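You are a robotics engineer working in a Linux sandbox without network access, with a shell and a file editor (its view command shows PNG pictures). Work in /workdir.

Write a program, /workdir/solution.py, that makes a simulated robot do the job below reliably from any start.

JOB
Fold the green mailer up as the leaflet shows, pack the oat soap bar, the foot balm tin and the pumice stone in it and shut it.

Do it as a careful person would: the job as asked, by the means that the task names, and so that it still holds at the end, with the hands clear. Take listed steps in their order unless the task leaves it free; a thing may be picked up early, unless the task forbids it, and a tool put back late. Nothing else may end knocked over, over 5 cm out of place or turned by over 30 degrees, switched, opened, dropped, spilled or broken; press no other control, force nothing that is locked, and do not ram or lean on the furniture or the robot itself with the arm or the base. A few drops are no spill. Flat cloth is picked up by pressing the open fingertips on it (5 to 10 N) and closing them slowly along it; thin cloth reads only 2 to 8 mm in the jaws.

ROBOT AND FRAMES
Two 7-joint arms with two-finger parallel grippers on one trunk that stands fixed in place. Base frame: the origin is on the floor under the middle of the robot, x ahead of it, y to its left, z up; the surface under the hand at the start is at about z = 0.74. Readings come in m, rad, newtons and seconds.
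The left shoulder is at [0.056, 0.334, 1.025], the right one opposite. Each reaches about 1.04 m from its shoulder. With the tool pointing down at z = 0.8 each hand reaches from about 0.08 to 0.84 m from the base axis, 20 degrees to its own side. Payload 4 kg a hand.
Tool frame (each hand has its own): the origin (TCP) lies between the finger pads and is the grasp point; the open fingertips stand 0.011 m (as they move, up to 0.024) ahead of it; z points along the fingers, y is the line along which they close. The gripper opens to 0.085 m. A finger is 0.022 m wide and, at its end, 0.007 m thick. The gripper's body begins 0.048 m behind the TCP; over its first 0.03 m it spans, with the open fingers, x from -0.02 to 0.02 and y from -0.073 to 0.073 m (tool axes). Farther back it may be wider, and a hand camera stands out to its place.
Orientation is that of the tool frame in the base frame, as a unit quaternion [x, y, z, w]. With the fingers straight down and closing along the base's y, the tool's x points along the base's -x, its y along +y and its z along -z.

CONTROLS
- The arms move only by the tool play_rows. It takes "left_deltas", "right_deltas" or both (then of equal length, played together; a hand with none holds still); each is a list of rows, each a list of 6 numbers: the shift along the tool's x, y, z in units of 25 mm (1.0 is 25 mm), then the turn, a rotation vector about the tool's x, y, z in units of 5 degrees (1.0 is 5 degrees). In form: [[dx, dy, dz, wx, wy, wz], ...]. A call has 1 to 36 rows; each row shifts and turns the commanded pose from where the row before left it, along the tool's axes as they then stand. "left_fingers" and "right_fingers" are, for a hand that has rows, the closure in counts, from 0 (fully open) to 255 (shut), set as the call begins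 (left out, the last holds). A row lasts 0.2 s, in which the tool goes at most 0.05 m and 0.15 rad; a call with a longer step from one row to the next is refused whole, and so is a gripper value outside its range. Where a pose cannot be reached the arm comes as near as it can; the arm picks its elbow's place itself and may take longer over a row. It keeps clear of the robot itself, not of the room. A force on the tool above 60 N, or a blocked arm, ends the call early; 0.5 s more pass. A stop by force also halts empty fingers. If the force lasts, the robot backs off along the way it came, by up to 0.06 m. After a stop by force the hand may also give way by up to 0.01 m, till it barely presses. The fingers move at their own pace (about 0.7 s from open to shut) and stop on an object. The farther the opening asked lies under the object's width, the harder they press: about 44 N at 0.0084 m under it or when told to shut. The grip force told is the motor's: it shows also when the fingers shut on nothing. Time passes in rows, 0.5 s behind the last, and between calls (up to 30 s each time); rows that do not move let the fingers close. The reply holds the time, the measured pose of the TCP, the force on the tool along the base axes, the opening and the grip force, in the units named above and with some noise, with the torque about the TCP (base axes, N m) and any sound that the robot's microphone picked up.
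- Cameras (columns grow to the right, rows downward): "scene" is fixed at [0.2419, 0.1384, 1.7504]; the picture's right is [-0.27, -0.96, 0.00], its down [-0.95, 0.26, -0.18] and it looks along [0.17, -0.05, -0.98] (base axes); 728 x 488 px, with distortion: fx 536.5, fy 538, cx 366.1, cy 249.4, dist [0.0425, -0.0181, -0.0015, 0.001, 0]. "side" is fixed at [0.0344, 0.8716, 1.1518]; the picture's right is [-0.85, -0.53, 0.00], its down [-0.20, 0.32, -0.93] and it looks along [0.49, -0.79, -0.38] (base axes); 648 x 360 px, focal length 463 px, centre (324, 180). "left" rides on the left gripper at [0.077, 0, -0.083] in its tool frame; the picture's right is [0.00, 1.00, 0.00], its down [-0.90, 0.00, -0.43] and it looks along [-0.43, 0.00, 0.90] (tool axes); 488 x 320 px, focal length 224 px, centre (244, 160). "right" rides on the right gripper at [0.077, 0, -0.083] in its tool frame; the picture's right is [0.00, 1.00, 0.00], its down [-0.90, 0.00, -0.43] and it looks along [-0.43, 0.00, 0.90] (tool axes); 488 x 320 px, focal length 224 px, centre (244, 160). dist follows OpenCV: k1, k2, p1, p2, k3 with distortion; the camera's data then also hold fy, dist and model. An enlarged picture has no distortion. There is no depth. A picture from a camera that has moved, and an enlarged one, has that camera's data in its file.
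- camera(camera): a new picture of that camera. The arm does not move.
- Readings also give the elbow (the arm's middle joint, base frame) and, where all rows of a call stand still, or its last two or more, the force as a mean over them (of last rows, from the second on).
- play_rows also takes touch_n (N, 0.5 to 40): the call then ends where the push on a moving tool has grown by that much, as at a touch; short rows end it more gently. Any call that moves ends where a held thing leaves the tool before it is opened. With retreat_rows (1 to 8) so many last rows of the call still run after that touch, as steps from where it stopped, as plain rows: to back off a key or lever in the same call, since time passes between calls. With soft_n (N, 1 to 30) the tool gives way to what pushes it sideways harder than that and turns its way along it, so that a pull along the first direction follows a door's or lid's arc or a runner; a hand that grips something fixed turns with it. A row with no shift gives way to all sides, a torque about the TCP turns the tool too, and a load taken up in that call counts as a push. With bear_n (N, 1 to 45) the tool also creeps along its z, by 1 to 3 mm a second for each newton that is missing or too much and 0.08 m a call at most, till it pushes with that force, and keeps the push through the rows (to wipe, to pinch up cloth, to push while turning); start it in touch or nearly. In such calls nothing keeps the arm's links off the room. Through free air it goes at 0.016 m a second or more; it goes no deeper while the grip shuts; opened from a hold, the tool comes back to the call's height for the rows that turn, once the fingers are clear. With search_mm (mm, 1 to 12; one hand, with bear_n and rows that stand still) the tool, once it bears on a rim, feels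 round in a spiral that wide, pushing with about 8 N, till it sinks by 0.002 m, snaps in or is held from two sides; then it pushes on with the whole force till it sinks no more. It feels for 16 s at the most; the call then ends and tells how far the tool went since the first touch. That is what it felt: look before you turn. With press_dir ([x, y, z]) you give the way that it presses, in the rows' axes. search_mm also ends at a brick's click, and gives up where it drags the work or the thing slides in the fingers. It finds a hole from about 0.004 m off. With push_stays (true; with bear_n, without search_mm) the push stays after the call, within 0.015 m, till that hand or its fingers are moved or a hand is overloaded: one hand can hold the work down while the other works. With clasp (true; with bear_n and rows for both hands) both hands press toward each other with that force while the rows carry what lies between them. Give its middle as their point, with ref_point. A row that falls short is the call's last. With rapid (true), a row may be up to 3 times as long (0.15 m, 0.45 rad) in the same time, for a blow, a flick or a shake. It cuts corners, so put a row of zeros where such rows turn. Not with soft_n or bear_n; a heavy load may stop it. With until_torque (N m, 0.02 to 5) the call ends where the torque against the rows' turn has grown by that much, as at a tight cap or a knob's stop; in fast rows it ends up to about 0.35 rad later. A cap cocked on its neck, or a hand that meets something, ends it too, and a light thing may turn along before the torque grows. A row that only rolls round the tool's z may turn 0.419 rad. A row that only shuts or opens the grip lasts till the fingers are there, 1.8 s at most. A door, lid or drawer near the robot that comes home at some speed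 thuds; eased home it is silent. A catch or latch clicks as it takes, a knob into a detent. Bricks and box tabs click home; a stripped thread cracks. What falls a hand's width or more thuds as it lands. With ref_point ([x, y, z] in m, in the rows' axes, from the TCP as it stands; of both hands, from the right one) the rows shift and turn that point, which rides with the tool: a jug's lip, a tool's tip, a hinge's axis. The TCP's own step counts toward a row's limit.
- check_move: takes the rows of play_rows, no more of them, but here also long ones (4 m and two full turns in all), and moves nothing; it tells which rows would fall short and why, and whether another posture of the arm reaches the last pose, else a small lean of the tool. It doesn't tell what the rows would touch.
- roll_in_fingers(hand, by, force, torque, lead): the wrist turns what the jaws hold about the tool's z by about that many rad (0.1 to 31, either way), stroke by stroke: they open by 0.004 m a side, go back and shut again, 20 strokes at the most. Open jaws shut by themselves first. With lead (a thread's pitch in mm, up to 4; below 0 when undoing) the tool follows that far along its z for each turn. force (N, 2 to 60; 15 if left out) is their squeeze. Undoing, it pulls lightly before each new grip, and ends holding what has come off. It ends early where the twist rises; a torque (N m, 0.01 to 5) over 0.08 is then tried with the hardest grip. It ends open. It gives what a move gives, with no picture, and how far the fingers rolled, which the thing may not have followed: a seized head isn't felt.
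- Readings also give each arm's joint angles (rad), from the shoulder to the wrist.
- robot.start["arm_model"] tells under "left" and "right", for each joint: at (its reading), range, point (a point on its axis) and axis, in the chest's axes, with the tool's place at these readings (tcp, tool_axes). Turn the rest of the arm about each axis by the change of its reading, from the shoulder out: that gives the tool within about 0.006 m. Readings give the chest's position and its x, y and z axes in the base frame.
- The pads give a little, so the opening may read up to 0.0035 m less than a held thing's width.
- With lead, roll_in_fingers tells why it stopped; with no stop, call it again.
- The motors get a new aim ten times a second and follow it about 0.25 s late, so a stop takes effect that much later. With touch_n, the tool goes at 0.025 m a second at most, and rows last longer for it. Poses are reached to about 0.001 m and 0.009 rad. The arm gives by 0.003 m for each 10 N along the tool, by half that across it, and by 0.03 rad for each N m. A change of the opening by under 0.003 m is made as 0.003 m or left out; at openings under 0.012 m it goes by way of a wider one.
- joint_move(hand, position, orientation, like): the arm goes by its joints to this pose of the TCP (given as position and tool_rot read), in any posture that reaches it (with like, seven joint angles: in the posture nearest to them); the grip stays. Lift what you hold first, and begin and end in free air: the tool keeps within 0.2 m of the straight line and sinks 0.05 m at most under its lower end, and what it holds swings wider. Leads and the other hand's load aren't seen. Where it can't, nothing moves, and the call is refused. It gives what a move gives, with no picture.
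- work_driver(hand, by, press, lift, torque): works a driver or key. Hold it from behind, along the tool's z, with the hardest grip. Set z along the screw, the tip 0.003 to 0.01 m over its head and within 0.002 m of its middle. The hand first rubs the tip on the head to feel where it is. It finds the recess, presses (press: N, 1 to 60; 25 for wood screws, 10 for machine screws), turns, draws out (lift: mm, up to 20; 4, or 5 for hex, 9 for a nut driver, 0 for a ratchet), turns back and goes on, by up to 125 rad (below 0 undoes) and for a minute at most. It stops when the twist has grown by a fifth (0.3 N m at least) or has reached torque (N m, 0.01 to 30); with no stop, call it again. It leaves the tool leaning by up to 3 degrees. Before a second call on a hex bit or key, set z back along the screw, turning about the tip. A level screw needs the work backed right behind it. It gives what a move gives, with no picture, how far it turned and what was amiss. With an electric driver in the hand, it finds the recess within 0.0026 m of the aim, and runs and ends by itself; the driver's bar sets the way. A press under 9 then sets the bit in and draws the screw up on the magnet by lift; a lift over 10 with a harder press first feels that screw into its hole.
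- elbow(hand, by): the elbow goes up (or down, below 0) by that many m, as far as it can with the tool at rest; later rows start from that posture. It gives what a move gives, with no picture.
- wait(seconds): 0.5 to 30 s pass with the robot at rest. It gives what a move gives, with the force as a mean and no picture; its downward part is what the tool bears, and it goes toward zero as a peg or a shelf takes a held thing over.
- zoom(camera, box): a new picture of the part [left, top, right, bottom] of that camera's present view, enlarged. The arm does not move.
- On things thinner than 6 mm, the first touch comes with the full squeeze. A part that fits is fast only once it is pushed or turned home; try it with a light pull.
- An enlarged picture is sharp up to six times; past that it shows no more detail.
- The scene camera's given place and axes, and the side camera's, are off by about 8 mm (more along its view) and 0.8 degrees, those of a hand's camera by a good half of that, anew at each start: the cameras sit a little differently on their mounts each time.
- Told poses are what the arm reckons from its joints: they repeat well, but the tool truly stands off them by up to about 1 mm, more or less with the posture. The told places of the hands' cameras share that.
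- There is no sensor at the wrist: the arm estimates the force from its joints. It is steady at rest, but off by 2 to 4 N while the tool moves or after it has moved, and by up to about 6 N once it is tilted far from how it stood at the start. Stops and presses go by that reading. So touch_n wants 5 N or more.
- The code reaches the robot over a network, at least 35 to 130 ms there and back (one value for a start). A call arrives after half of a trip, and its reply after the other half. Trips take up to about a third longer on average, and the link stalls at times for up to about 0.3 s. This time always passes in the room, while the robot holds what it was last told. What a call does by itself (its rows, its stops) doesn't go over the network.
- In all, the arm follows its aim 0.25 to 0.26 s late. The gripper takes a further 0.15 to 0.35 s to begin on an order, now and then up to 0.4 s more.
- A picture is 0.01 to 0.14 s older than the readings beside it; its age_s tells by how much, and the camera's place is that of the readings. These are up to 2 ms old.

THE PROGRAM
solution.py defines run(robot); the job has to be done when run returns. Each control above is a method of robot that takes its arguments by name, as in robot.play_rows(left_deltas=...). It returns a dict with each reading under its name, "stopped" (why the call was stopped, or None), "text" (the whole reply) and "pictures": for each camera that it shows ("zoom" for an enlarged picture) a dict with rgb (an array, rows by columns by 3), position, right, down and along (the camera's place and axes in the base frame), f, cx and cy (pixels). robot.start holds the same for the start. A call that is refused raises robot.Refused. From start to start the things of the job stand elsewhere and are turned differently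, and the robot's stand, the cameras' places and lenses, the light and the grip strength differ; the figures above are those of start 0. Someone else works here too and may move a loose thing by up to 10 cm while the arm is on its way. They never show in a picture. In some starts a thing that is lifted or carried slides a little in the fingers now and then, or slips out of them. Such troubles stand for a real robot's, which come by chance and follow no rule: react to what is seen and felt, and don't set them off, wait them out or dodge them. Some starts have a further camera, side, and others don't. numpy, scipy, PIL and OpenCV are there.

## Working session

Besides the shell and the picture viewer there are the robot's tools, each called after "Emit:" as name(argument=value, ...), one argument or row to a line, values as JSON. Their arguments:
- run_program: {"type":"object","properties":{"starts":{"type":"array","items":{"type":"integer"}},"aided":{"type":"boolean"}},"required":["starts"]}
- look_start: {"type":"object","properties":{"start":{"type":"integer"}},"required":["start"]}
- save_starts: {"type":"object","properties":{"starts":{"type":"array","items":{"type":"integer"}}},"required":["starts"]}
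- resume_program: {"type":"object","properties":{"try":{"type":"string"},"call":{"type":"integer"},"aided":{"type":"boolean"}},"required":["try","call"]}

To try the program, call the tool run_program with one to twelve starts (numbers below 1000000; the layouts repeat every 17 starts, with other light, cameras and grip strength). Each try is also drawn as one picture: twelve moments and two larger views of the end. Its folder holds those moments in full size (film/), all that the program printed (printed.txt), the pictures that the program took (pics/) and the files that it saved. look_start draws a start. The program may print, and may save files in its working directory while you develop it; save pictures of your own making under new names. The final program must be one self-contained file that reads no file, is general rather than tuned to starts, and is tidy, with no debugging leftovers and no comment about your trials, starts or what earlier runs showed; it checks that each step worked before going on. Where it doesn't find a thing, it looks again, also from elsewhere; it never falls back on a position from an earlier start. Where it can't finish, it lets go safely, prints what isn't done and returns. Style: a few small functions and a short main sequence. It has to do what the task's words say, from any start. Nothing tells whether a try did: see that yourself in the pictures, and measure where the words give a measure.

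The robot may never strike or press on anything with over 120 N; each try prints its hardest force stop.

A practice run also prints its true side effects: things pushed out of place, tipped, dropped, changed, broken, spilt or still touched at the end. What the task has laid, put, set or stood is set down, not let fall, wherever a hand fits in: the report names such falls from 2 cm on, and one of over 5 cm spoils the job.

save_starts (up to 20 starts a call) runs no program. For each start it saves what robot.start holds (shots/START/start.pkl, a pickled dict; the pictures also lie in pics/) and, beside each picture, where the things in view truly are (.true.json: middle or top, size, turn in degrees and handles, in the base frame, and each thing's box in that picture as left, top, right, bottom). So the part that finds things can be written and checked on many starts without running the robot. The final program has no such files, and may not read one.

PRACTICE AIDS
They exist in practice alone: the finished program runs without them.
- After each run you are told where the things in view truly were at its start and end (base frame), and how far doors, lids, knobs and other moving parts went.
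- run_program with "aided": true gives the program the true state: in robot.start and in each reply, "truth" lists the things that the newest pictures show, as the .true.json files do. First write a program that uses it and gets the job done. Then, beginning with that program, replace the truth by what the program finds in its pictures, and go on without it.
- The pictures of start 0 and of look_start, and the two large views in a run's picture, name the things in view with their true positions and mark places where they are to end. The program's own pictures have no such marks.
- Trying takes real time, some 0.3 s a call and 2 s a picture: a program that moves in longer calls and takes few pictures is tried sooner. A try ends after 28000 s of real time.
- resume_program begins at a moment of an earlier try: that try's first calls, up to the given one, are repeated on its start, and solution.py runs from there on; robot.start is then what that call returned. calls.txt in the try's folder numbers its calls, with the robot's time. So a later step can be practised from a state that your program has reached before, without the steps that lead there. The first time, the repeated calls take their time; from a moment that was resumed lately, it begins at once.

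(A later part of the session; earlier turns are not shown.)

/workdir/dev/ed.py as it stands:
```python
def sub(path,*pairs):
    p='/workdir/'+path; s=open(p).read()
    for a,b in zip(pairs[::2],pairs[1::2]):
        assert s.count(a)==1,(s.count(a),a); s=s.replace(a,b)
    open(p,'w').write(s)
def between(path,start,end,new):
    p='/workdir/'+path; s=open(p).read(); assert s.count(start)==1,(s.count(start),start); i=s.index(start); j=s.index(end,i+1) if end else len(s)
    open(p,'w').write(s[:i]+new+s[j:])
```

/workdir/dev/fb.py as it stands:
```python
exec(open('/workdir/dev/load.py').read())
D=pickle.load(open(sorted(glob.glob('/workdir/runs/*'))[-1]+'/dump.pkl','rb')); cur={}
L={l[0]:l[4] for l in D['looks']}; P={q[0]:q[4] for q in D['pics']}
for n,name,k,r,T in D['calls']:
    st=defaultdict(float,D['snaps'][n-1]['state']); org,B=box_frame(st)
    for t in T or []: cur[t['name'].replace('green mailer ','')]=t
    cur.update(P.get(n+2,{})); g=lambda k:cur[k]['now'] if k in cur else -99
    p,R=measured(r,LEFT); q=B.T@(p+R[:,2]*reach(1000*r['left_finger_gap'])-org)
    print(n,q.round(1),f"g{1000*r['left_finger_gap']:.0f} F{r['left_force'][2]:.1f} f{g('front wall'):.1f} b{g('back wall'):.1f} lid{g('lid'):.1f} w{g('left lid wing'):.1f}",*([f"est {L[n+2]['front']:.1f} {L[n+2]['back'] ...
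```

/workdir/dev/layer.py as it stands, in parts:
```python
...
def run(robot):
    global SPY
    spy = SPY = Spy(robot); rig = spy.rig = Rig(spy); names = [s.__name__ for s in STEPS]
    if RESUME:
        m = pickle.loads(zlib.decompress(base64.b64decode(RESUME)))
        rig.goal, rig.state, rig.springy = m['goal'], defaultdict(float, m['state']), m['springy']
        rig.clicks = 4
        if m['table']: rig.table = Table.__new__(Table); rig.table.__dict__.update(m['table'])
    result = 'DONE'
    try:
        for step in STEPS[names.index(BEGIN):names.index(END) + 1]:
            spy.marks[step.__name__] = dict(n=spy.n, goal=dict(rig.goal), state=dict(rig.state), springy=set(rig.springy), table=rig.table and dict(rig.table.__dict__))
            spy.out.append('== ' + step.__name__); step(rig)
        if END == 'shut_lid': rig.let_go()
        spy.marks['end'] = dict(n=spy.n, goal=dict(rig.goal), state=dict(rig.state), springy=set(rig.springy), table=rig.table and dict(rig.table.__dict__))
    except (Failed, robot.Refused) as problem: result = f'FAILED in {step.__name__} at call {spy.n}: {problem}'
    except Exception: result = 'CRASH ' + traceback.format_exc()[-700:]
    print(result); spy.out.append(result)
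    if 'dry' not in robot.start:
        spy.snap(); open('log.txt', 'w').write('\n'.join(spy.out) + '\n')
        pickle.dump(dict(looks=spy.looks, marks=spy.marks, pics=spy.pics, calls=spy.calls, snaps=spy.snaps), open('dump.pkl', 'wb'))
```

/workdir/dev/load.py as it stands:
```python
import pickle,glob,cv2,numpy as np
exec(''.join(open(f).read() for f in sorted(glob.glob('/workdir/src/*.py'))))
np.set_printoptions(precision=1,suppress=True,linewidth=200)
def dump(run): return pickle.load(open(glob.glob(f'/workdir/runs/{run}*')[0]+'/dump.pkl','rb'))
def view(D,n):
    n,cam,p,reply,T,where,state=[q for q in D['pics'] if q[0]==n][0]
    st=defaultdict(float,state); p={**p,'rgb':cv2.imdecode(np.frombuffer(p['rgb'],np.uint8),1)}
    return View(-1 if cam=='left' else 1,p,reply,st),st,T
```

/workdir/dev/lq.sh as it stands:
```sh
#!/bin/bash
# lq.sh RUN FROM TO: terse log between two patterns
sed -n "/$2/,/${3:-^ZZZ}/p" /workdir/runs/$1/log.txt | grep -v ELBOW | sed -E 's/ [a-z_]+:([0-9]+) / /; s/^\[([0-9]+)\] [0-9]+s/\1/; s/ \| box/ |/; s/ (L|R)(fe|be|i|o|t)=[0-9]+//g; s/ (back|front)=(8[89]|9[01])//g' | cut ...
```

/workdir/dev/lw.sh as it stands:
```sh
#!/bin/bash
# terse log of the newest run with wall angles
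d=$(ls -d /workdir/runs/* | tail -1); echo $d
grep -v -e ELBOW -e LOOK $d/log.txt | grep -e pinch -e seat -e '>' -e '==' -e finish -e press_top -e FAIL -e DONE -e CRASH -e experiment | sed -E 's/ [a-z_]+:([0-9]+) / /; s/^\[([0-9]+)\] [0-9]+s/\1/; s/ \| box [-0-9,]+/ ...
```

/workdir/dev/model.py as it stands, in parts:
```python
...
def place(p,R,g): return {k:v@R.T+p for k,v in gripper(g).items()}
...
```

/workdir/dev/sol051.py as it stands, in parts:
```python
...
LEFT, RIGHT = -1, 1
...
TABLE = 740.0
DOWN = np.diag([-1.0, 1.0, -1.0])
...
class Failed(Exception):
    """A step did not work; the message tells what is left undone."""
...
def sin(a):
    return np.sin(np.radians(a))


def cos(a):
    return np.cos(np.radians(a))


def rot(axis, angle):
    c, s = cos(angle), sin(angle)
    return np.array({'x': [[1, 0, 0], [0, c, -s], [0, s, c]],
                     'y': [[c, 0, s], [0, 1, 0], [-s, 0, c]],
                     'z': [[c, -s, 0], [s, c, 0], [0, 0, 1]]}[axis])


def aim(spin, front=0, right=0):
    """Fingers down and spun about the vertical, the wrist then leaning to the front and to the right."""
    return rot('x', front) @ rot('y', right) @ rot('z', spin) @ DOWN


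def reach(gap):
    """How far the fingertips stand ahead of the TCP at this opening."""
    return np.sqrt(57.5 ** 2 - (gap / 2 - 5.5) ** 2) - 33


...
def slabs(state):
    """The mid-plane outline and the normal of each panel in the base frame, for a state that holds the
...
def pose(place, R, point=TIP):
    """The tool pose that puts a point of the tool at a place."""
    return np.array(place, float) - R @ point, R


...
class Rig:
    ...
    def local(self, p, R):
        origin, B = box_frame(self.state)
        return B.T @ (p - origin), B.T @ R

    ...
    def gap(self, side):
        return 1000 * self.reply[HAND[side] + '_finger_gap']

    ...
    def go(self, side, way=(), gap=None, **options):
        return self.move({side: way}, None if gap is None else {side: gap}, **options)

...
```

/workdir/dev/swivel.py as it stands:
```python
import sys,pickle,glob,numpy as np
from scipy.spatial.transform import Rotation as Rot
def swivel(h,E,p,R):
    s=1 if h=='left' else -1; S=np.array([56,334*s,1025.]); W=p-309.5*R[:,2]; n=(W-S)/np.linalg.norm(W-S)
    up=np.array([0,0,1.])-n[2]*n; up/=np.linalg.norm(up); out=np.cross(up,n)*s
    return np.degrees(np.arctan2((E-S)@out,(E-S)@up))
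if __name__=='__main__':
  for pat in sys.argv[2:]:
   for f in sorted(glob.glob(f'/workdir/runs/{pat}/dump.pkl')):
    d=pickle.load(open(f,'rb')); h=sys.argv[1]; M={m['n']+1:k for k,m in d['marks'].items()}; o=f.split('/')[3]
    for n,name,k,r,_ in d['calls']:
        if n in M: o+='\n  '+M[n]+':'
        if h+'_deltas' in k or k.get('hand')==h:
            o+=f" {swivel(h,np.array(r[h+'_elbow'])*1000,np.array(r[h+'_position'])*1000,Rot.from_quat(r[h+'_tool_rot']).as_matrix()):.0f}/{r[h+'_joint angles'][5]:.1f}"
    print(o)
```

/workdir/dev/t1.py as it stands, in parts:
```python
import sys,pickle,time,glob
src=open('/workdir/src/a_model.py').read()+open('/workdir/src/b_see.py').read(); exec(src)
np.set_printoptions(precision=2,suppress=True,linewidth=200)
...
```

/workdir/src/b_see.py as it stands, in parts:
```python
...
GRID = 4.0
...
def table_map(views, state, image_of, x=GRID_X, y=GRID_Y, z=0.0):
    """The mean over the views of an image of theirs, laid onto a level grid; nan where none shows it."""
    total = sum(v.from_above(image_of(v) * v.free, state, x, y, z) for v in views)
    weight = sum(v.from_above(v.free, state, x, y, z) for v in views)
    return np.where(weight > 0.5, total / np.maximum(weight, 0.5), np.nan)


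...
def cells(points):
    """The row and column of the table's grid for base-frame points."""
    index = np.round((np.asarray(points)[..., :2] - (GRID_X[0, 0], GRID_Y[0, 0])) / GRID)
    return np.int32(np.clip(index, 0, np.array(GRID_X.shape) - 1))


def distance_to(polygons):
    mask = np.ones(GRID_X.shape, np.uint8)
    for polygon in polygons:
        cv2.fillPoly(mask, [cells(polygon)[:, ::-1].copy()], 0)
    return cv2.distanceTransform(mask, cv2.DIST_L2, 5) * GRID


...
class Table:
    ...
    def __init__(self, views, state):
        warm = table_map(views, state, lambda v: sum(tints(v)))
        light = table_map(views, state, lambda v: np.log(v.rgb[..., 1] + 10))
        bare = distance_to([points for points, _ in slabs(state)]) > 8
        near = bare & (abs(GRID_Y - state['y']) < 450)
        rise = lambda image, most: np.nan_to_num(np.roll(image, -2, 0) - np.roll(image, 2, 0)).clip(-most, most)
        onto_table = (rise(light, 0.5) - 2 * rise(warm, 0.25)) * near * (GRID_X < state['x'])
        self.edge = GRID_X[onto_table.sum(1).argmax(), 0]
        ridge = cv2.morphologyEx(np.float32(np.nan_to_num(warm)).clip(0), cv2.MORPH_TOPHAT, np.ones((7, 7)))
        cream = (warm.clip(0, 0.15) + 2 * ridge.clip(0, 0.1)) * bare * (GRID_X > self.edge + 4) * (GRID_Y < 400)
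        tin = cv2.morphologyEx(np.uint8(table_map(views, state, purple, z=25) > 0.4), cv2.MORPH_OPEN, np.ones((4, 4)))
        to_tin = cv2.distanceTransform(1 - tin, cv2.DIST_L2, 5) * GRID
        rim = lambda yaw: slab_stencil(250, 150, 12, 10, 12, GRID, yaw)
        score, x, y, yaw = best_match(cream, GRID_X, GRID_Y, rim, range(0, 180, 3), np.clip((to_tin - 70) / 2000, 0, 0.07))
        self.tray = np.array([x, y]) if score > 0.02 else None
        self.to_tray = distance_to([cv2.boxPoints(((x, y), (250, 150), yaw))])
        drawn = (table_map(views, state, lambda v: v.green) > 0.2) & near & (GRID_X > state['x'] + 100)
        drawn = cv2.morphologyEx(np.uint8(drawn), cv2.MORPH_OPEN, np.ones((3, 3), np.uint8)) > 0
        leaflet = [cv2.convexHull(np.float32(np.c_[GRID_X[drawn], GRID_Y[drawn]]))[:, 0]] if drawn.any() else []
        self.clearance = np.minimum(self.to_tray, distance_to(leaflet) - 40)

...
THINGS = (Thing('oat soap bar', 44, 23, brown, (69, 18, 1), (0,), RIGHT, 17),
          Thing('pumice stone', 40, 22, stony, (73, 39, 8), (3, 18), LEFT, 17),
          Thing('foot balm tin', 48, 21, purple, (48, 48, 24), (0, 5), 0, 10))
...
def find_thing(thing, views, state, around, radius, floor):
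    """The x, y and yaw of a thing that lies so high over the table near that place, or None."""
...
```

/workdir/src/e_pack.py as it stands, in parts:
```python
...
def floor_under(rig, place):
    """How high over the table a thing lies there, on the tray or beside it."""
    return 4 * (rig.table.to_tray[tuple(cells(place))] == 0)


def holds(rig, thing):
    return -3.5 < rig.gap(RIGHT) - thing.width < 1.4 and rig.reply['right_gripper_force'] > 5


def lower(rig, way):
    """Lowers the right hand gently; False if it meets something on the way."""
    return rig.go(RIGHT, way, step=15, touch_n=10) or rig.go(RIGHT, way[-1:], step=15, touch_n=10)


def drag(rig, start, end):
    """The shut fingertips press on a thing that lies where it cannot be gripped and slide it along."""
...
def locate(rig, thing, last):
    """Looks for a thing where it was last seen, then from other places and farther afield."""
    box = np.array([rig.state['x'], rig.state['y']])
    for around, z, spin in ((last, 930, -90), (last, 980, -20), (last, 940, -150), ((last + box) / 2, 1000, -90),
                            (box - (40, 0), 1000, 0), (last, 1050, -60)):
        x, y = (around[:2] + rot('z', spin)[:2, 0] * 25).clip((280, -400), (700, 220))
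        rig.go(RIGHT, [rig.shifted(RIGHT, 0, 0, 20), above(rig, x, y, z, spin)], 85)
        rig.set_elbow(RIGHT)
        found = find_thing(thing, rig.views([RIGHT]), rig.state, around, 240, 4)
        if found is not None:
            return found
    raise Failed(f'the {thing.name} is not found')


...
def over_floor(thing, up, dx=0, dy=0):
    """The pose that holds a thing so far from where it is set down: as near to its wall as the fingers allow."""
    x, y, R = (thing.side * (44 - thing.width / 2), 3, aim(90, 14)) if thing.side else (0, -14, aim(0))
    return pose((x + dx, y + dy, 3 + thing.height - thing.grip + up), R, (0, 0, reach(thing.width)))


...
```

```bash
cd /workdir && W=150 dev/lw.sh | head -60; python3 dev/fb.py | sed -n 1,16p
```

```text
/workdir/runs/066_start129
== stand_walls
    > stopped in row 2 (left hand): the held thing left the tool; the commanded pose is now the measured one
== roll_left_wall
142 |l [-72,-6,22] F[1,2,2] g41/1 | back=89 front=87 Li=42 Lo=90 Lt=99
143 |l [-78,-6,15] F[1,3,4] g27/1 | front=87 Li=59 Lo=90 Lt=99
144 |l [-84,-6,15] F[-1,1,9] g18/11 | front=87 Li=91 Lo=89 Lt=78
145 |l [-87,-6,14] F[0,2,7] g10/7 | front=87 Li=104 Lo=90 Lt=76
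146 |l [-87,-6,14] F[-1,2,6] g10/8 | front=87 Li=103 Lo=90 Lt=77
147 |l [-87,-5,14] F[-1,3,1] g15/0 | front=87 Li=101 Lo=90 Lt=78
148 |l [-86,-5,24] F[-1,2,1] g15/0 | front=87 Li=101 Lw=-1 Lo=90 Lt=78
149 |l [-86,-6,23] F[-3,3,1] g10/4 | front=87 Li=101 Lw=-1 Lo=90 Lt=80
150 |l [-86,-4,9] F[-2,3,8] g10/5 | front=87 Li=99 Lo=90 Lt=81
    > heard: click, click
151 |l [-86,-4,9] F[-3,3,6] g10/4 | front=87 Li=99 Lo=90 Lt=81
== roll_right_wall
168 |r [71,-5,24] F[-1,-1,0] g41/0 | front=87 Li=99 Lo=90 Lt=81 Ri=42 Ro=90 Rt=99
169 |r [77,-5,17] F[-3,-1,1] g27/2 | front=87 Li=99 Lo=90 Lt=81 Ri=60 Ro=90 Rt=99
170 |r [83,-4,14] F[1,-1,-1] g17/0 | front=87 Li=99 Lo=90 Lt=81 Ri=100 Ro=90 Rt=79
    > stopped in row 2 (right hand): the held thing left the tool; the commanded pose is now the measured one
171 |r [82,-5,13] F[1,0,-2] g17/0 | front=87 Li=99 Lo=90 Lt=81 Ri=100 Ro=90 Rt=79
    > stopped in row 1 (right hand): the held thing left the tool; the commanded pose is now the measured one
172 |r [82,-5,13] F[1,0,-2] g17/0 | front=87 Li=99 Lo=90 Lt=81 Ri=100 Ro=90 Rt=80
173 |r [85,-5,13] F[0,-1,-2] g11/1 | front=89 Li=99 Lo=90 Lt=81 Ri=100 Ro=90 Rt=80
    > heard: click, click
174 |r [84,-5,13] F[0,-1,-1] g9/21 | front=89 Li=99 Lo=90 Lt=81 Ri=99 Ro=90 Rt=82
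== finish_box
175 |l [-86,-4,12] F[3,1,3] g10/4 |r [85,-5,17] F[0,0,-2] g9/21 | front=89 Li=99 Lo=90 Lt=81 Ri=99 Ro=90 Rt=82
176 |l [-86,-5,12] F[3,0,3] g10/4 |r [84,-5,17] F[-1,-2,-2] g9/21 | front=89 Li=99 Lo=90 Lt=81 Ri=99 Ro=90 Rt=82
177 |l [-86,-5,12] F[1,0,3] g22/0 |r [85,-5,17] F[1,-2,-2] g22/0 | front=89 Li=98 Lo=90 Lt=82 Ri=98 Ro=90 Rt=82
178 |l [-87,-25,87] F[-1,1,2] g22/0 |r [85,-25,94] F[1,-2,0] g22/0 | Li=98 Lw=-1 Lo=90 Lt=82 Ri=98 Ro=90 Rt=82
181 |r [84,0,66] F[1,-1,-2] g0/26 | Li=98 Lw=-1 Lo=90 Lt=82 Ri=98 Ro=90 Rt=82
182 |r [83,0,63] F[1,-2,11] g0/26 | Li=98 Lw=-1 Lo=90 Lt=82 Ri=97 Ro=90 Rt=82
183 |r [82,0,63] F[2,-3,15] g0/26 | Li=98 Lw=-1 Lo=90 Lt=82 Ri=93 Ro=90 Rt=86
184 |r [82,0,63] F[4,-3,20] g0/26 | Li=98 Lw=-1 Lo=90 Lt=82 Ri=89 Ro=90 Rt=91
185 |r [82,0,62] F[5,-4,23] g0/27 | Li=98 Lw=-1 Lo=90 Lt=82 Ri=86 Ro=90 Rt=94
186 |r [82,0,62] F[6,-5,28] g0/25 | Li=98 Lw=-1 Lo=90 Lt=82 Ri=86 Ro=90 Rt=94
187 |r [84,0,100] F[0,-1,0] g0/26 | Li=98 Lw=-1 Lo=90 Lt=82 Ri=86 Ro=90 Rt=93
188 |l [-84,0,65] F[0,1,3] g0/28 | Li=98 Lw=-1 Lo=90 Lt=82 Ri=86 Ro=90 Rt=93
189 |l [-83,0,63] F[-1,-2,24] g0/26 | Li=89 Lw=-1 Lo=90 Lt=92 Ri=86 Ro=90 Rt=93
190 |l [-83,0,62] F[-1,-3,30] g0/26 | Li=86 Lw=-1 Lo=90 Lt=94 Ri=86 Ro=90 Rt=93
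191 |l [-83,-1,100] F[0,2,2] g0/28 | Li=86 Lw=-1 Lo=90 Lt=93 Ri=86 Ro=90 Rt=93
DONE
103 [-91.7  11.4  80.2] g85 F1.5 f54.9 b48.2 lid1.4 w0.0
104 [-91.3  11.7  79.7] g85 F2.0 f54.9 b48.2 lid1.4 w0.0
105 [-91.3  11.7  79.9] g85 F2.0 f54.9 b48.2 lid1.4 w0.0 est 55.7 48.1
108 [-90.6  -4.9  60.1] g86 F8.4 f58.0 b65.4 lid1.4 w0.0
109 [-89.2   0.8  58.3] g62 F4.4 f74.6 b63.4 lid1.4 w0.0
110 [-89.4   0.9  56.8] g63 F8.8 f76.6 b65.9 lid1.4 w0.0
111 [-89.1   6.3  51.5] g46 F6.7 f86.7 b73.8 lid1.4 w0.0
112 [-88.4   6.5  45.7] g26 F8.2 f90.7 b92.6 lid0.6 w-1.5
113 [-86.8   7.4  41.3] g12 F10.0 f90.7 b92.6 lid0.6 w-1.5 est 92.0 89.6
116 [-87.7   7.8  41.9] g12 F7.8 f90.0 b92.2 lid0.6 w-1.5 est 91.2 90.9
119 [-87.6   8.   42.3] g12 F7.8 f89.7 b91.6 lid0.6 w-1.5 est 90.9 90.4
122 [-87.5   7.7  43.7] g12 F7.7 f87.9 b89.3 lid0.6 w-1.5 est 89.0 88.2
125 [-87.5   7.7  44.2] g12 F8.5 f87.6 b89.3 lid0.6 w-1.5
126 [-87.5   7.8  44.2] g12 F8.5 f87.6 b89.3 lid0.6 w-1.5
127 [-87.4   7.7  44.2] g12 F8.7 f87.4 b89.3 lid0.6 w-1.5
128 [-196.4   -9.    88.4] g66 F2.6 f87.4 b88.8 lid0.6 w-1.5
```

```bash
cd /workdir && W=190 dev/lq.sh 064_start134 182 235
```

```text
108 |l [-89,6,53] F[1,0,5] g43/0 | 474,292,-88 back=66 front=84
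109 |l [-89,5,48] F[0,0,5] g24/0 | 474,292,-88 back=76
110 |l [-88,7,43] F[0,-1,6] g14/0 | 474,292,-88 back=85 front=92
   LOOK[112] err -1.3,-0.7,-0.7 q0.99 0.3s/92/91/80/84 back=83/85 front=94/92
113 |r [88,-18,56] F[0,0,2] g28/0 | 474,292,-88 front=92
114 |r [88,11,15] F[-1,0,3] g28/0 | 474,292,-88 front=92
115 |r [85,10,15] F[2,0,2] g3/24 | 474,293,-88 front=92
== roll_left_wall
116 |l [-197,-10,91] F[2,2,-1] g66/0 | 475,294,-89 back=85 front=92
   LOOK[119] err -1.4,0.1,-0.4 q0.98 0.2s/93/91/90/90 back=83/85 front=96/92
120 |l [-197,-9,30] F[2,1,0] g66/0 |r [88,10,15] F[-1,0,2] g3/23 | 475,293,-89 TILT6 back=85 front=92
121 |l [-166,-9,30] F[0,1,-1] g66/0 | 475,293,-89 TILT6 front=92
122 |r [86,10,15] F[-1,0,2] g3/23 | 475,294,-89 front=92
123 |l [-210,-10,106] F[1,2,-3] g66/0 | 475,294,-89 back=85
   LOOK[125] err -0.1,0.8,0.0 q0.92 0.4s/93/84/1/8/1/90/90 back=84/85 front=93/91
126 |l [-224,-5,23] F[1,2,-1] g0/23 | 475,294,-89 back=85
127 |l [-127,-6,86] F[0,3,-2] g0/22 | 475,294,-88
128 |l [-125,-6,87] F[-1,2,-2] g54/0 | 475,294,-89
129 |l [-68,-6,35] F[1,0,1] g54/1 | 474,293,-88
130 |l [-72,-6,25] F[2,1,1] g42/1 | 474,295,-89 back=85
131 |l [-78,-7,16] F[3,2,0] g27/1 | 475,295,-89
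132 |l [-82,-6,16] F[4,1,4] g19/8 | 475,296,-89
133 |l [-86,-6,14] F[3,1,0] g11/1 | 475,295,-89
    > stopped in row 2 (left hand): the held thing left the tool; the commanded pose is now the measured one
134 |l [-85,-5,13] F[1,1,0] g10/1 | 475,294,-89
135 |l [-85,-5,13] F[0,1,-1] g10/4 | 475,294,-89
    > heard: click, click
== roll_right_wall
136 |r [85,8,15] F[0,0,2] g24/0 | 475,294,-89
137 |r [87,-32,77] F[-1,0,2] g24/0 | 475,294,-89 back=87
138 |r [196,-9,91] F[0,0,1] g66/0 | 475,294,-89 back=87
   LOOK[141] err 0.0,-0.1,-0.5 q0.95 0.1s/82/84 back=86/87/91
142 |l [-87,-5,13] F[1,0,0] g10/5 |r [195,-9,30] F[2,-1,1] g66/0 | 475,295,-89 TILT7 back=87
143 |r [164,-9,30] F[1,0,1] g66/0 | 475,295,-89 TILT7
144 |l [-85,-5,12] F[-2,0,0] g10/5 | 475,293,-89
145 |r [209,-9,106] F[0,-1,0] g66/0 | 475,293,-89 back=87
   LOOK[147] err -0.6,0.1,-0.2 q0.95 0.3s/82/84 Ri=-2/1/8/1 back=85/87/90
148 |r [222,-5,24] F[1,-1,1] g0/22 | 475,294,-89 back=87
149 |r [126,-6,86] F[2,0,0] g0/22 | 474,294,-89
150 |r [124,-6,86] F[1,0,1] g54/0 | 475,294,-89
151 |r [66,-6,35] F[-1,1,4] g54/0 | 475,293,-89
152 |r [71,-6,24] F[-1,1,2] g40/1 | 475,293,-89
153 |r [76,-7,16] F[-2,1,2] g28/1 | 475,293,-89
154 |r [81,-6,16] F[-2,0,3] g20/10 | 475,293,-89
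155 |r [85,-6,14] F[-1,0,1] g11/0 | 475,294,-89
    > heard: click, click
    > stopped in row 2 (right hand): the held thing left the tool; the commanded pose is now the measured one
156 |r [85,-4,13] F[-1,0,2] g11/0 | 475,294,-89
157 |r [85,-5,13] F[0,0,2] g10/17 | 475,294,-89
== finish_box
158 |l [-85,-5,16] F[-1,0,-2] g10/5 |r [85,-5,17] F[0,0,1] g10/16 | 475,294,-89
159 |l [-85,-5,16] F[-1,1,-2] g10/5 |r [85,-5,17] F[0,0,0] g10/16 | 475,210,-90
160 |l [-85,-5,16] F[-1,1,-1] g22/0 |r [85,-5,17] F[0,0,0] g22/0 | 475,210,-90
161 |l [-85,-24,92] F[0,1,-2] g22/0 |r [85,-25,93] F[0,0,0] g22/0 | 475,210,-90
   LOOK[163] err -0.1,0.6,0.1 q0.96 0.1s 
164 |r [83,0,66] F[0,0,0] g0/22 | 475,210,-90
165 |r [82,0,63] F[3,-2,14] g0/18 | 475,210,-90
166 |r [82,0,63] F[2,-2,18] g0/18 | 475,210,-90
167 |r [82,0,62] F[4,-3,22] g0/18 | 475,210,-90
168 |r [82,0,62] F[5,-4,26] g0/18 | 475,210,-90
169 |r [82,0,62] F[6,-4,30] g0/18 | 475,210,-90
170 |r [84,0,100] F[1,0,0] g0/22 | 474,209,-90
171 |l [-84,-1,66] F[0,0,0] g0/22 | 474,209,-90
172 |l [-83,0,63] F[0,-5,21] g0/18 | 474,209,-90
173 |l [-83,0,63] F[-1,-6,26] g0/18 | 474,209,-90
174 |l [-82,0,63] F[0,-7,32] g0/18 | 474,209,-90
175 |l [-84,0,100] F[0,-1,-1] g0/22 | 474,210,-90
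== hold_lid
176 |l [-153,52,127] F[1,3,-2] g50/0 | 474,210,-90 tuck=1
   LOOK[179] err -0.5,1.4,0.6 q0.79 0.1s 
180 |l [-63,51,127] F[2,3,-1] g50/0 |r [83,0,68] F[0,0,1] g0/22 | 474,210,-90 tuck=1
181 |l [-61,51,126] F[2,3,-1] g3/23 |r [83,0,63] F[0,0,4] g0/18 | 474,210,-89 lid=2 tuck=1
182 |l [-61,54,126] F[1,4,-1] g3/23 | 474,210,-90 tuck=1
== pack
183 |r [84,-4,98] F[0,0,1] g0/23 | 473,210,-90 tuck=1
184 |r [-31,9,126] F[1,0,0] g0/22 | 474,210,-90 tuck=1
186 |r [179,-20,150] F[1,0,0] g0/23 | 473,211,-90 tuck=1
187 |r [303,-57,179] F[1,1,0] g85/0 | 473,211,-90 tuck=1
   FIND[189] oat soap bar [344. -83. 102.] true [345. -86. 755.] -77.0 tilt0
190 |r [327,-126,115] F[-1,0,1] g85/0 | 473,211,-90 tuck=1
   FIND[191] oat soap bar [344. -84. 102.] true [345. -86. 755.] -77.0 tilt0
192 |r [292,-134,54] F[0,0,0] g62/0 | 473,211,-90 tuck=1
193 |r [291,-133,29] F[0,0,1] g62/0 | 473,211,-90 tuck=1
    > stopped in row 3 (right hand): the force on the tool changed by as much as was asked; the commanded pose now lies on the row's line, as far along as the tool got
194 |r [291,-133,29] F[0,-1,2] g62/0 | 473,211,-90 tuck=1
    > stopped in row 2 (right hand): the force on the tool changed by as much as was asked; the commanded pose now lies on the row's line, as far along as the tool got
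195 |r [291,-134,29] F[0,1,2] g62/1 | 473,211,-90 tuck=1
196 |r [293,-135,73] F[0,1,-1] g62/0 | 473,211,-90 tuck=1
197 |r [288,-128,102] F[2,1,0] g0/22 | 473,211,-90 tuck=1
198 |r [289,-129,28] F[1,-1,3] g0/22 | 473,211,-90 tuck=1
    > stopped in row 6 (right hand): the force on the tool changed by as much as was asked; the commanded pose now lies on the row's line, as far along as the tool got
199 |r [284,-114,28] F[3,-3,8] g0/22 | 473,211,-90 tuck=1
200 |r [286,-114,95] F[0,1,0] g0/22 | 473,211,-90 tuck=1
201 |r [317,-134,179] F[1,0,-1] g85/0 | 473,211,-90 tuck=1
   FIND[203] oat soap bar [383. -93. 103.] true [384. -95. 755.] -77.0 tilt0
204 |r [337,-87,115] F[-1,1,1] g85/0 | 473,211,-90 tuck=1
   FIND[205] oat soap bar [383. -91. 103.] true [384. -95. 755.] -77.0 tilt0
206 |r [299,-96,53] F[0,0,1] g62/0 | 473,211,-90 tuck=1
207 |r [299,-95,27] F[0,0,2] g62/0 | 473,211,-90 tuck=1
    > stopped in row 3 (right hand): the force on the tool changed by as much as was asked; the commanded pose now lies on the row's line, as far along as the tool got
208 |r [298,-95,27] F[-1,0,3] g62/0 | 473,211,-90 tuck=1
    > stopped in row 1 (right hand): the force on the tool changed by as much as was asked; the commanded pose now lies on the row's line, as far along as the tool got
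209 |r [299,-95,27] F[0,1,4] g62/0 | 473,211,-90 tuck=1
210 |r [300,-96,73] F[0,1,-1] g62/0 | 473,211,-90 tuck=1
211 |r [295,-88,102] F[1,0,0] g0/21 | 474,211,-90 tuck=1
212 |r [295,-88,29] F[1,0,2] g0/21 | 473,211,-90 tuck=1
    > stopped in row 6 (right hand): the force on the tool changed by as much as was asked; the commanded pose now lies on the row's line, as far along as the tool got
213 |r [288,-77,29] F[2,-3,8] g0/20 | 473,211,-90 tuck=1
214 |r [287,-76,96] F[1,0,0] g0/21 | 473,211,-90 tuck=1
215 |r [325,-97,179] F[1,-1,0] g85/0 | 473,211,-90 tuck=1
   FIND[216] oat soap bar [393. -87. 105.] true [394. -88. 755.] -75.0 tilt0
217 |r [331,-77,115] F[1,0,-1] g85/0 | 473,211,-90 tuck=1
   FIND[218] oat soap bar [393. -87. 105.] true [394. -88. 755.] -75.0 tilt0
219 |r [296,-86,53] F[0,1,0] g62/0 | 473,211,-90 tuck=1
220 |r [295,-86,27] F[0,0,1] g62/0 | 473,211,-90 tuck=1
    > stopped in row 3 (right hand): the force on the tool changed by as much as was asked; the commanded pose now lies on the row's line, as far along as the tool got
221 |r [296,-86,27] F[-1,1,3] g62/1 | 473,211,-90 tuck=1
    > stopped in row 1 (right hand): the force on the tool changed by as much as was asked; the commanded pose now lies on the row's line, as far along as the tool got
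222 |r [296,-86,27] F[0,2,4] g62/1 | 473,211,-90 tuck=1
223 |r [296,-87,74] F[-1,1,-1] g62/0 | 473,211,-90 tuck=1
224 |r [291,-78,101] F[1,-1,0] g0/20 | 473,211,-90 tuck=1
225 |r [290,-80,29] F[2,-1,2] g0/20 | 473,211,-90 tuck=1
    > stopped in row 6 (right hand): the force on the tool changed by as much as was asked; the commanded pose now lies on the row's line, as far along as the tool got
226 |r [283,-67,29] F[3,0,8] g0/21 | 473,211,-90 tuck=1
227 |r [282,-67,96] F[1,1,1] g0/21 | 473,211,-90 tuck=1
228 |r [322,-86,179] F[0,1,0] g85/0 | 473,211,-90 tuck=1
   FIND[229] oat soap bar [404. -80. 106.] true [405. -81. 755.] -74.0 tilt0
230 |r [326,-65,116] F[1,0,1] g85/0 | 473,211,-90 tuck=1
   FIND[231] oat soap bar [405. -80. 106.] true [405. -81. 755.] -74.0 tilt0
232 |r [289,-73,53] F[0,0,0] g62/0 | 473,211,-90 tuck=1
233 |r [290,-72,27] F[0,0,3] g62/0 | 473,211,-90 tuck=1
    > stopped in row 3 (right hand): the force on the tool changed by as much as was asked; the commanded pose now lies on the row's line, as far along as the tool got
234 |r [289,-72,26] F[0,0,2] g62/0 | 473,211,-90 tuck=1
    > stopped in row 1 (right hand): the force on the tool changed by as much as was asked; the commanded pose now lies on the row's line, as far along as the tool got
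235 |r [289,-73,27] F[0,1,3] g62/1 | 473,211,-90 tuck=1
```

```bash
cd /workdir && python3 - <<'E'
exec(open('dev/ed.py').read())
between('src/e_pack.py','def make_room(','def over_floor(','''def roomy_place(rig, thing, place, views):
    """A place nearby where a thing and the fingers beside it are well clear of the tray's rim and the other things."""
    others = [(other, find_thing(other, views, rig.state, place, 150, 4)) for other in THINGS if other is not thing]
    outlines = [cv2.boxPoints((at[:2], (other.patch[0], other.width), at[2])) for other, at in others if at is not None]
    room = np.minimum(rig.table.to_rim, distance_to(outlines + [points for points, _ in slabs(rig.state)]))
    spots = [(u * thing.patch[0] / 2, v * thing.width / 2) for u in (-1, 0, 1) for v in (-1, 0, 1)]
    spots += [(u, v * (thing.width / 2 + out)) for u in (-11, 11) for v in (-1, 1) for out in (9, 18)]
    shifts = np.array([(far * cos(a), far * sin(a)) for far in (10, 20, 30, 40) for a in range(0, 360, 15)])
    index = cells(place[:2] + shifts[:, None] + spots @ rot('z', place[2])[:2, :2].T)
    clear = np.sqrt(room[index[..., 0], index[..., 1]].clip(0, 12))
    return place[:2] + shifts[np.argmax(clear.min(1) + clear.mean(1) - np.linalg.norm(shifts, axis=1) / 60)]


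def make_room(rig, thing, place, views, blocked):
    """Slides a bar out of the lane beside the box, or a thing away from what blocked the fingers at this place.
    Returns where it lies then."""
    in_box_frame = lambda p: rig.local(np.r_[p[:2], TABLE], DOWN)[0][:2]
    at = in_box_frame(place)
    if thing.side and 88 < at[0] < 155 and abs(at[1]) < 85:
        drag(rig, at, (118, -98))
    elif blocked is not None and np.linalg.norm(place[:2] - blocked[:2]) < 5:
        drag(rig, at, in_box_frame(roomy_place(rig, thing, place, views)))
    else:
        return place
    return locate(rig, thing, place[:2])


''')
E
sed -n '/^def pick/,/^def over_floor/p' src/e_pack.py | head -5; git -C /workdir status 2>/dev/null | head -2; ls dev/*.py | head -80
```

```text
dev/arm.py
dev/cmp.py
dev/drift.py
dev/drops.py
dev/dry.py
dev/dry2.py
dev/e.py
dev/e1.py
dev/e2.py
dev/e3.py
dev/e4.py
dev/e5.py
dev/e6.py
dev/e7.py
dev/e8.py
dev/e9.py
dev/ed.py
dev/edge.py
dev/fb.py
dev/geo.py
dev/items.py
dev/joints.py
dev/jp.py
dev/jumps.py
dev/layer.py
dev/lib0.py
dev/lib1.py
dev/lib2.py
dev/load.py
dev/maps.py
dev/mk.py
dev/model.py
dev/mont.py
dev/newc.py
dev/opt.py
dev/ov.py
dev/pol.py
dev/probe.py
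dev/probe2.py
dev/reach.py
dev/rect.py
dev/refind.py
dev/relook.py
dev/resurvey.py
dev/rolls.py
dev/s1.py
dev/s2.py
dev/s3.py
dev/s4.py
dev/scoop.py
dev/scores.py
dev/slips.py
dev/sol029.py
dev/sol036.py
dev/sol039dev.py
dev/sol041.py
dev/sol051.py
dev/stand.py
dev/standest.py
dev/sum.py
dev/swivel.py
dev/swsearch.py
dev/t1.py
dev/t2.py
dev/t3.py
dev/things.py
dev/tray.py
dev/tray2.py
dev/trayall.py
dev/whites.py
dev/x.py
dev/x1.py
```

```bash
cd /workdir && python3 - <<'E'
exec(open('dev/ed.py').read())
between('src/e_pack.py','def roomy_place(','def over_floor(','''def roomy_place(rig, thing, place):
    """A place nearby where a thing and the fingers beside it are well clear of the tray's rim and the other things."""
    views = rig.views([RIGHT])
    others = [(other, find_thing(other, views, rig.state, place, 150, 4)) for other in THINGS if other is not thing]
    outlines = [cv2.boxPoints((at[:2], (other.patch[0], other.width), at[2])) for other, at in others if at is not None]
    room = np.minimum(rig.table.to_rim, distance_to(outlines + [points for points, _ in slabs(rig.state)]))
    spots = [(u * thing.patch[0] / 2, v * thing.width / 2) for u in (-1, 0, 1) for v in (-1, 0, 1)]
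    spots += [(u, v * (thing.width / 2 + out)) for u in (-11, 11) for v in (-1, 1) for out in (9, 18)]
    shifts = np.array([(far * cos(a), far * sin(a)) for far in (10, 20, 30, 40) for a in range(0, 360, 15)])
    index = cells(place[:2] + shifts[:, None] + spots @ rot('z', place[2])[:2, :2].T)
    clear = np.sqrt(room[index[..., 0], index[..., 1]].clip(0, 12))
    return place[:2] + shifts[np.argmax(clear.min(1) + clear.mean(1) - np.linalg.norm(shifts, axis=1) / 60)]


def make_room(rig, thing, last, blocked):
    """Slides a bar out of the lane beside the box, or a thing away from what blocked the fingers. Returns its place."""
    in_box_frame = lambda p: rig.local(np.r_[p[:2], TABLE], DOWN)[0][:2]
    place = locate(rig, thing, last) if blocked else last
    at = in_box_frame(place)
    if thing.side and 88 < at[0] < 155 and abs(at[1]) < 85:
        drag(rig, at, (118, -98))
    elif blocked and np.linalg.norm(place[:2] - last[:2]) < 6:
        drag(rig, at, in_box_frame(roomy_place(rig, thing, place)))
    else:
        return place
    return locate(rig, thing, place)


def pick(rig, thing, last):
    """Grips a thing across its width and lifts it; returns the place it is taken from."""
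    def grip(up, back=0):
        R = rot('z', (place[2] + 160) % 180 - 250) @ aim(90, 14) if thing.side else aim(-90)
        z = TABLE + floor_under(rig, place) + thing.height - thing.grip + up
        return rig.local(*pose((*place[:2], z), R, (back, 0, reach(thing.width))))

    place, blocked = locate(rig, thing, last), False
    for _ in range(8):
        before = place = make_room(rig, thing, place, blocked)
        rig.go(RIGHT, [grip(85, 40)], 85)
        seen = find_thing(thing, rig.views([RIGHT]), rig.state, before, 150, floor_under(rig, before))
        place, blocked = locate(rig, thing, before) if seen is None else seen, False
        if np.linalg.norm(place[:2] - before[:2]) > 15:
            continue
        rig.go(RIGHT, [grip(85), grip(40)], thing.width + 18, still=1)
        blocked = not lower(rig, [grip(0)])
        if not blocked:
            rig.go(RIGHT, gap=thing.width - 5, still=4)
            blocked = rig.gap(RIGHT) > thing.width + 1.4
        if holds(rig, thing):
            rig.go(RIGHT, [grip(35)], step=20)
            if holds(rig, thing):
                return place[:2]
        rig.go(RIGHT, gap=thing.width + 18, still=2)
        rig.go(RIGHT, [grip(60)])
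    raise Failed(f'the {thing.name} cannot be picked up')


''')
sub('src/e_pack.py',"""    box = np.array([rig.state['x'], rig.state['y']])
    for around, z""","""    last, box = last[:2], np.array([rig.state['x'], rig.state['y']])
    for around, z""","(around[:2] + rot('z', spin)[:2, 0] * 25)","(around + rot('z', spin)[:2, 0] * 25)")
sub('src/b_see.py',"""        drawn = (table_map(views, state, lambda v: v.green)""","""        self.to_rim = np.maximum(self.to_tray, cv2.distanceTransform(np.uint8(self.to_tray == 0), cv2.DIST_L2, 5) * GRID - 8)
        drawn = (table_map(views, state, lambda v: v.green)""")
sub('dev/layer.py',"rig.table.__dict__.update(m['table'])","rig.table.__dict__.update({'to_rim': np.maximum(m['table']['to_tray'], cv2.distanceTransform(np.uint8(m['table']['to_tray'] == 0), cv2.DIST_L2, 5) * GRID - 8), **m['table']})")
E
cat > dev/x.py <<'E'
def experiment(rig):
    pass
E
python3 dev/mk.py exp 064_start134 201 dev/x.py pack pack; cat dev/trayall.py | head -30
```

```text
064_start134 call 201
import sys
sys.argv=sys.argv[:1]+sys.argv[1:]
GAIN=float(sys.argv[1]); WHICH=[int(a) for a in sys.argv[2:]]
src=open('/workdir/dev/resurvey.py').read().split("if __name__")[0].replace("cv2.imread(f)[...,::-1].copy()","np.uint8((cv2.imread(f)[...,::-1]*GAIN).clip(0,255))")
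exec(src)
from multiprocessing import Pool
seen={}
for d in sorted(glob.glob('/workdir/runs/*')):
    if os.path.exists(d+'/pics/016_right.png') and os.path.exists(d+'/pics/005_left.png'): seen[int(d.split('start')[1])]=d
bm=best_match; LAST=[]
def best_match(votes,x,y,st,yaws,handicap=0):
    r=bm(votes,x,y,st,yaws,handicap)
    if not np.isscalar(handicap):
        far=np.hypot(x-r[1],y-r[2])>140
        LAST[:]=[r,bm(votes,x,y,st,yaws,handicap+1.0*~far)]
    return r
def one(s):
    cv2.setNumThreads(1)
    try: rig,views,st=resurvey(seen[s]); o='ok'
    except Exception as e: o=repr(e)[:30]; rig=None
    a,b=LAST
    return f'{s:3} L{s%17:2} {o} {a[0]:.3f} {a[1]:.0f},{a[2]:.0f},{a[3]} next {b[0]:.3f} {b[1]:.0f},{b[2]:.0f} edge {rig and rig.table.edge}'
with Pool(6) as p:
    for l in p.map(one,WHICH or sorted(seen,key=lambda s:(s%17,s))): print(l)
```

Emit:
resume_program(
  try="064_start134",
  call=201,
  aided=true,
)

```text
start 134: the program ran to its end; ended at 444 s after 78 calls; force stops 0; side effects: gift mailer lid is still touched; gift mailer left dust is still touched; picture: runs/067_start134/film.png
truly, at the start (base frame, m): green mailer middle [0.396, 0.281, 0.741], turned -67.0 degrees; oat soap bar middle [0.345, -0.086, 0.755], turned -77.0 degrees; green mailer inside top [0.4, 0.282, 0.743], turned -67.0 degrees; foot balm tin middle [0.421, -0.068, 0.754], turned -77.0 degrees; pumice stone middle [0.498, -0.051, 0.755], turned -77.0 degrees; green mailer left lid wing middle [0.511, 0.435, 0.741], turned to 0.0 degrees (shut 90.0, open 0.0); green mailer lid middle [0.548, 0.344, 0.741], turned to -0.0 degrees (shut 90.0, open 0.0); green mailer tuck flap middle [0.62, 0.374, 0.741], turned to -0.0 degrees (shut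 90.0, open 0.0); green mailer left back ear middle [0.43, 0.412, 0.741], turned to 0.0 degrees (shut 90.0, open 0.0); gift tray middle [0.421, -0.068, 0.746], turned -77.0 degrees; green mailer back wall middle [0.473, 0.313, 0.741], turned to -0.0 degrees (shut 90.0, open 0.0); green mailer right lid wing middle [0.586, 0.254, 0.741], turned to 0.0 degrees (shut 90.0, open 0.0); green mailer left outer wall middle [0.351, 0.389, 0.741], turned to -0.0 degrees (shut 90.0, open 0.0); green mailer left wall top middle [0.338, 0.419, 0.741], turned to 0.0 degrees (shut 90.0, open 0.0); green mailer left inner wall middle [0.326, 0.448, 0.741], turned to 0.0 degrees (shut 90.0, open 0.0); green mailer right back ear middle [0.513, 0.212, 0.741], turned to 0.0 degrees (shut 90.0, open 0.0)
truly, at the end (base frame, m): green mailer middle [0.474, 0.21, 0.742], turned -89.0 degrees; oat soap bar middle [0.482, 0.161, 0.755], turned 1.0 degrees; green mailer inside top [0.478, 0.21, 0.743], turned -89.0 degrees; foot balm tin middle [0.459, 0.21, 0.754], turned -76.0 degrees; pumice stone middle [0.475, 0.257, 0.754], turned 2.0 degrees; green mailer left lid wing middle [0.528, 0.309, 0.853], turned to -0.5 degrees (shut 90.0, open 0.0); green mailer lid middle [0.529, 0.21, 0.852], turned to 0.3 degrees (shut 90.0, open 0.0); green mailer tuck flap middle [0.529, 0.21, 0.93], turned to -1.1 degrees (shut 90.0, open 0.0); green mailer left wall top middle [0.473, 0.295, 0.799], turned to 92.8 degrees (shut 90.0, open 0.0); green mailer left back ear middle [0.504, 0.295, 0.769], turned to 89.5 degrees (shut 90.0, open 0.0); green mailer left inner wall middle [0.473, 0.291, 0.771], turned to 86.5 degrees (shut 90.0, open 0.0); green mailer left outer wall middle [0.473,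 0.298, 0.771], turned to 89.5 degrees (shut 90.0, open 0.0); green mailer back wall middle [0.528, 0.21, 0.771], turned to 89.6 degrees (shut 90.0, open 0.0); green mailer right lid wing middle [0.53, 0.112, 0.853], turned to 0.0 degrees (shut 90.0, open 0.0); green mailer left front ear middle [0.442, 0.294, 0.769], turned to 89.5 degrees (shut 90.0, open 0.0); green mailer front wall middle [0.42, 0.209, 0.77], turned to 89.3 degrees (shut 90.0, open 0.0)
truly, parts that move: green mailer left lid wing turns from 90 (shut) to 0 (open) degrees: 0 at the start, -0.8 to 0 on the way, -0.5 at the end; green mailer lid turns from 90 (shut) to 0 (open) degrees: -0 at the start, -0.2 to 8.2 on the way, 0.3 at the end; green mailer tuck flap turns from 90 (shut) to 0 (open) degrees: -0 at the start, -1.1 to 2.1 on the way, -1.1 at the end; green mailer left back ear turns from 90 (shut) to 0 (open) degrees: 0 at the start, 0 to 167.3 on the way, 89.5 at the end; green mailer back wall turns from 90 (shut) to 0 (open) degrees: -0 at the start, -0 to 90 on the way, 89.6 at the end; green mailer right lid wing turns from 90 (shut) to 0 (open) degrees: 0 at the start, 0 to 0 on the way, 0 at the end; green mailer left outer wall turns from 90 (shut) to 0 (open) degrees: -0 at the start, -0 to 90.4 on the way, 89.5 at the end; green mailer left wall top turns from 90 (shut) to 0 (open) degrees: 0 at the start, 0 to 94 on the way, 92.8 at the end
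DONE
```

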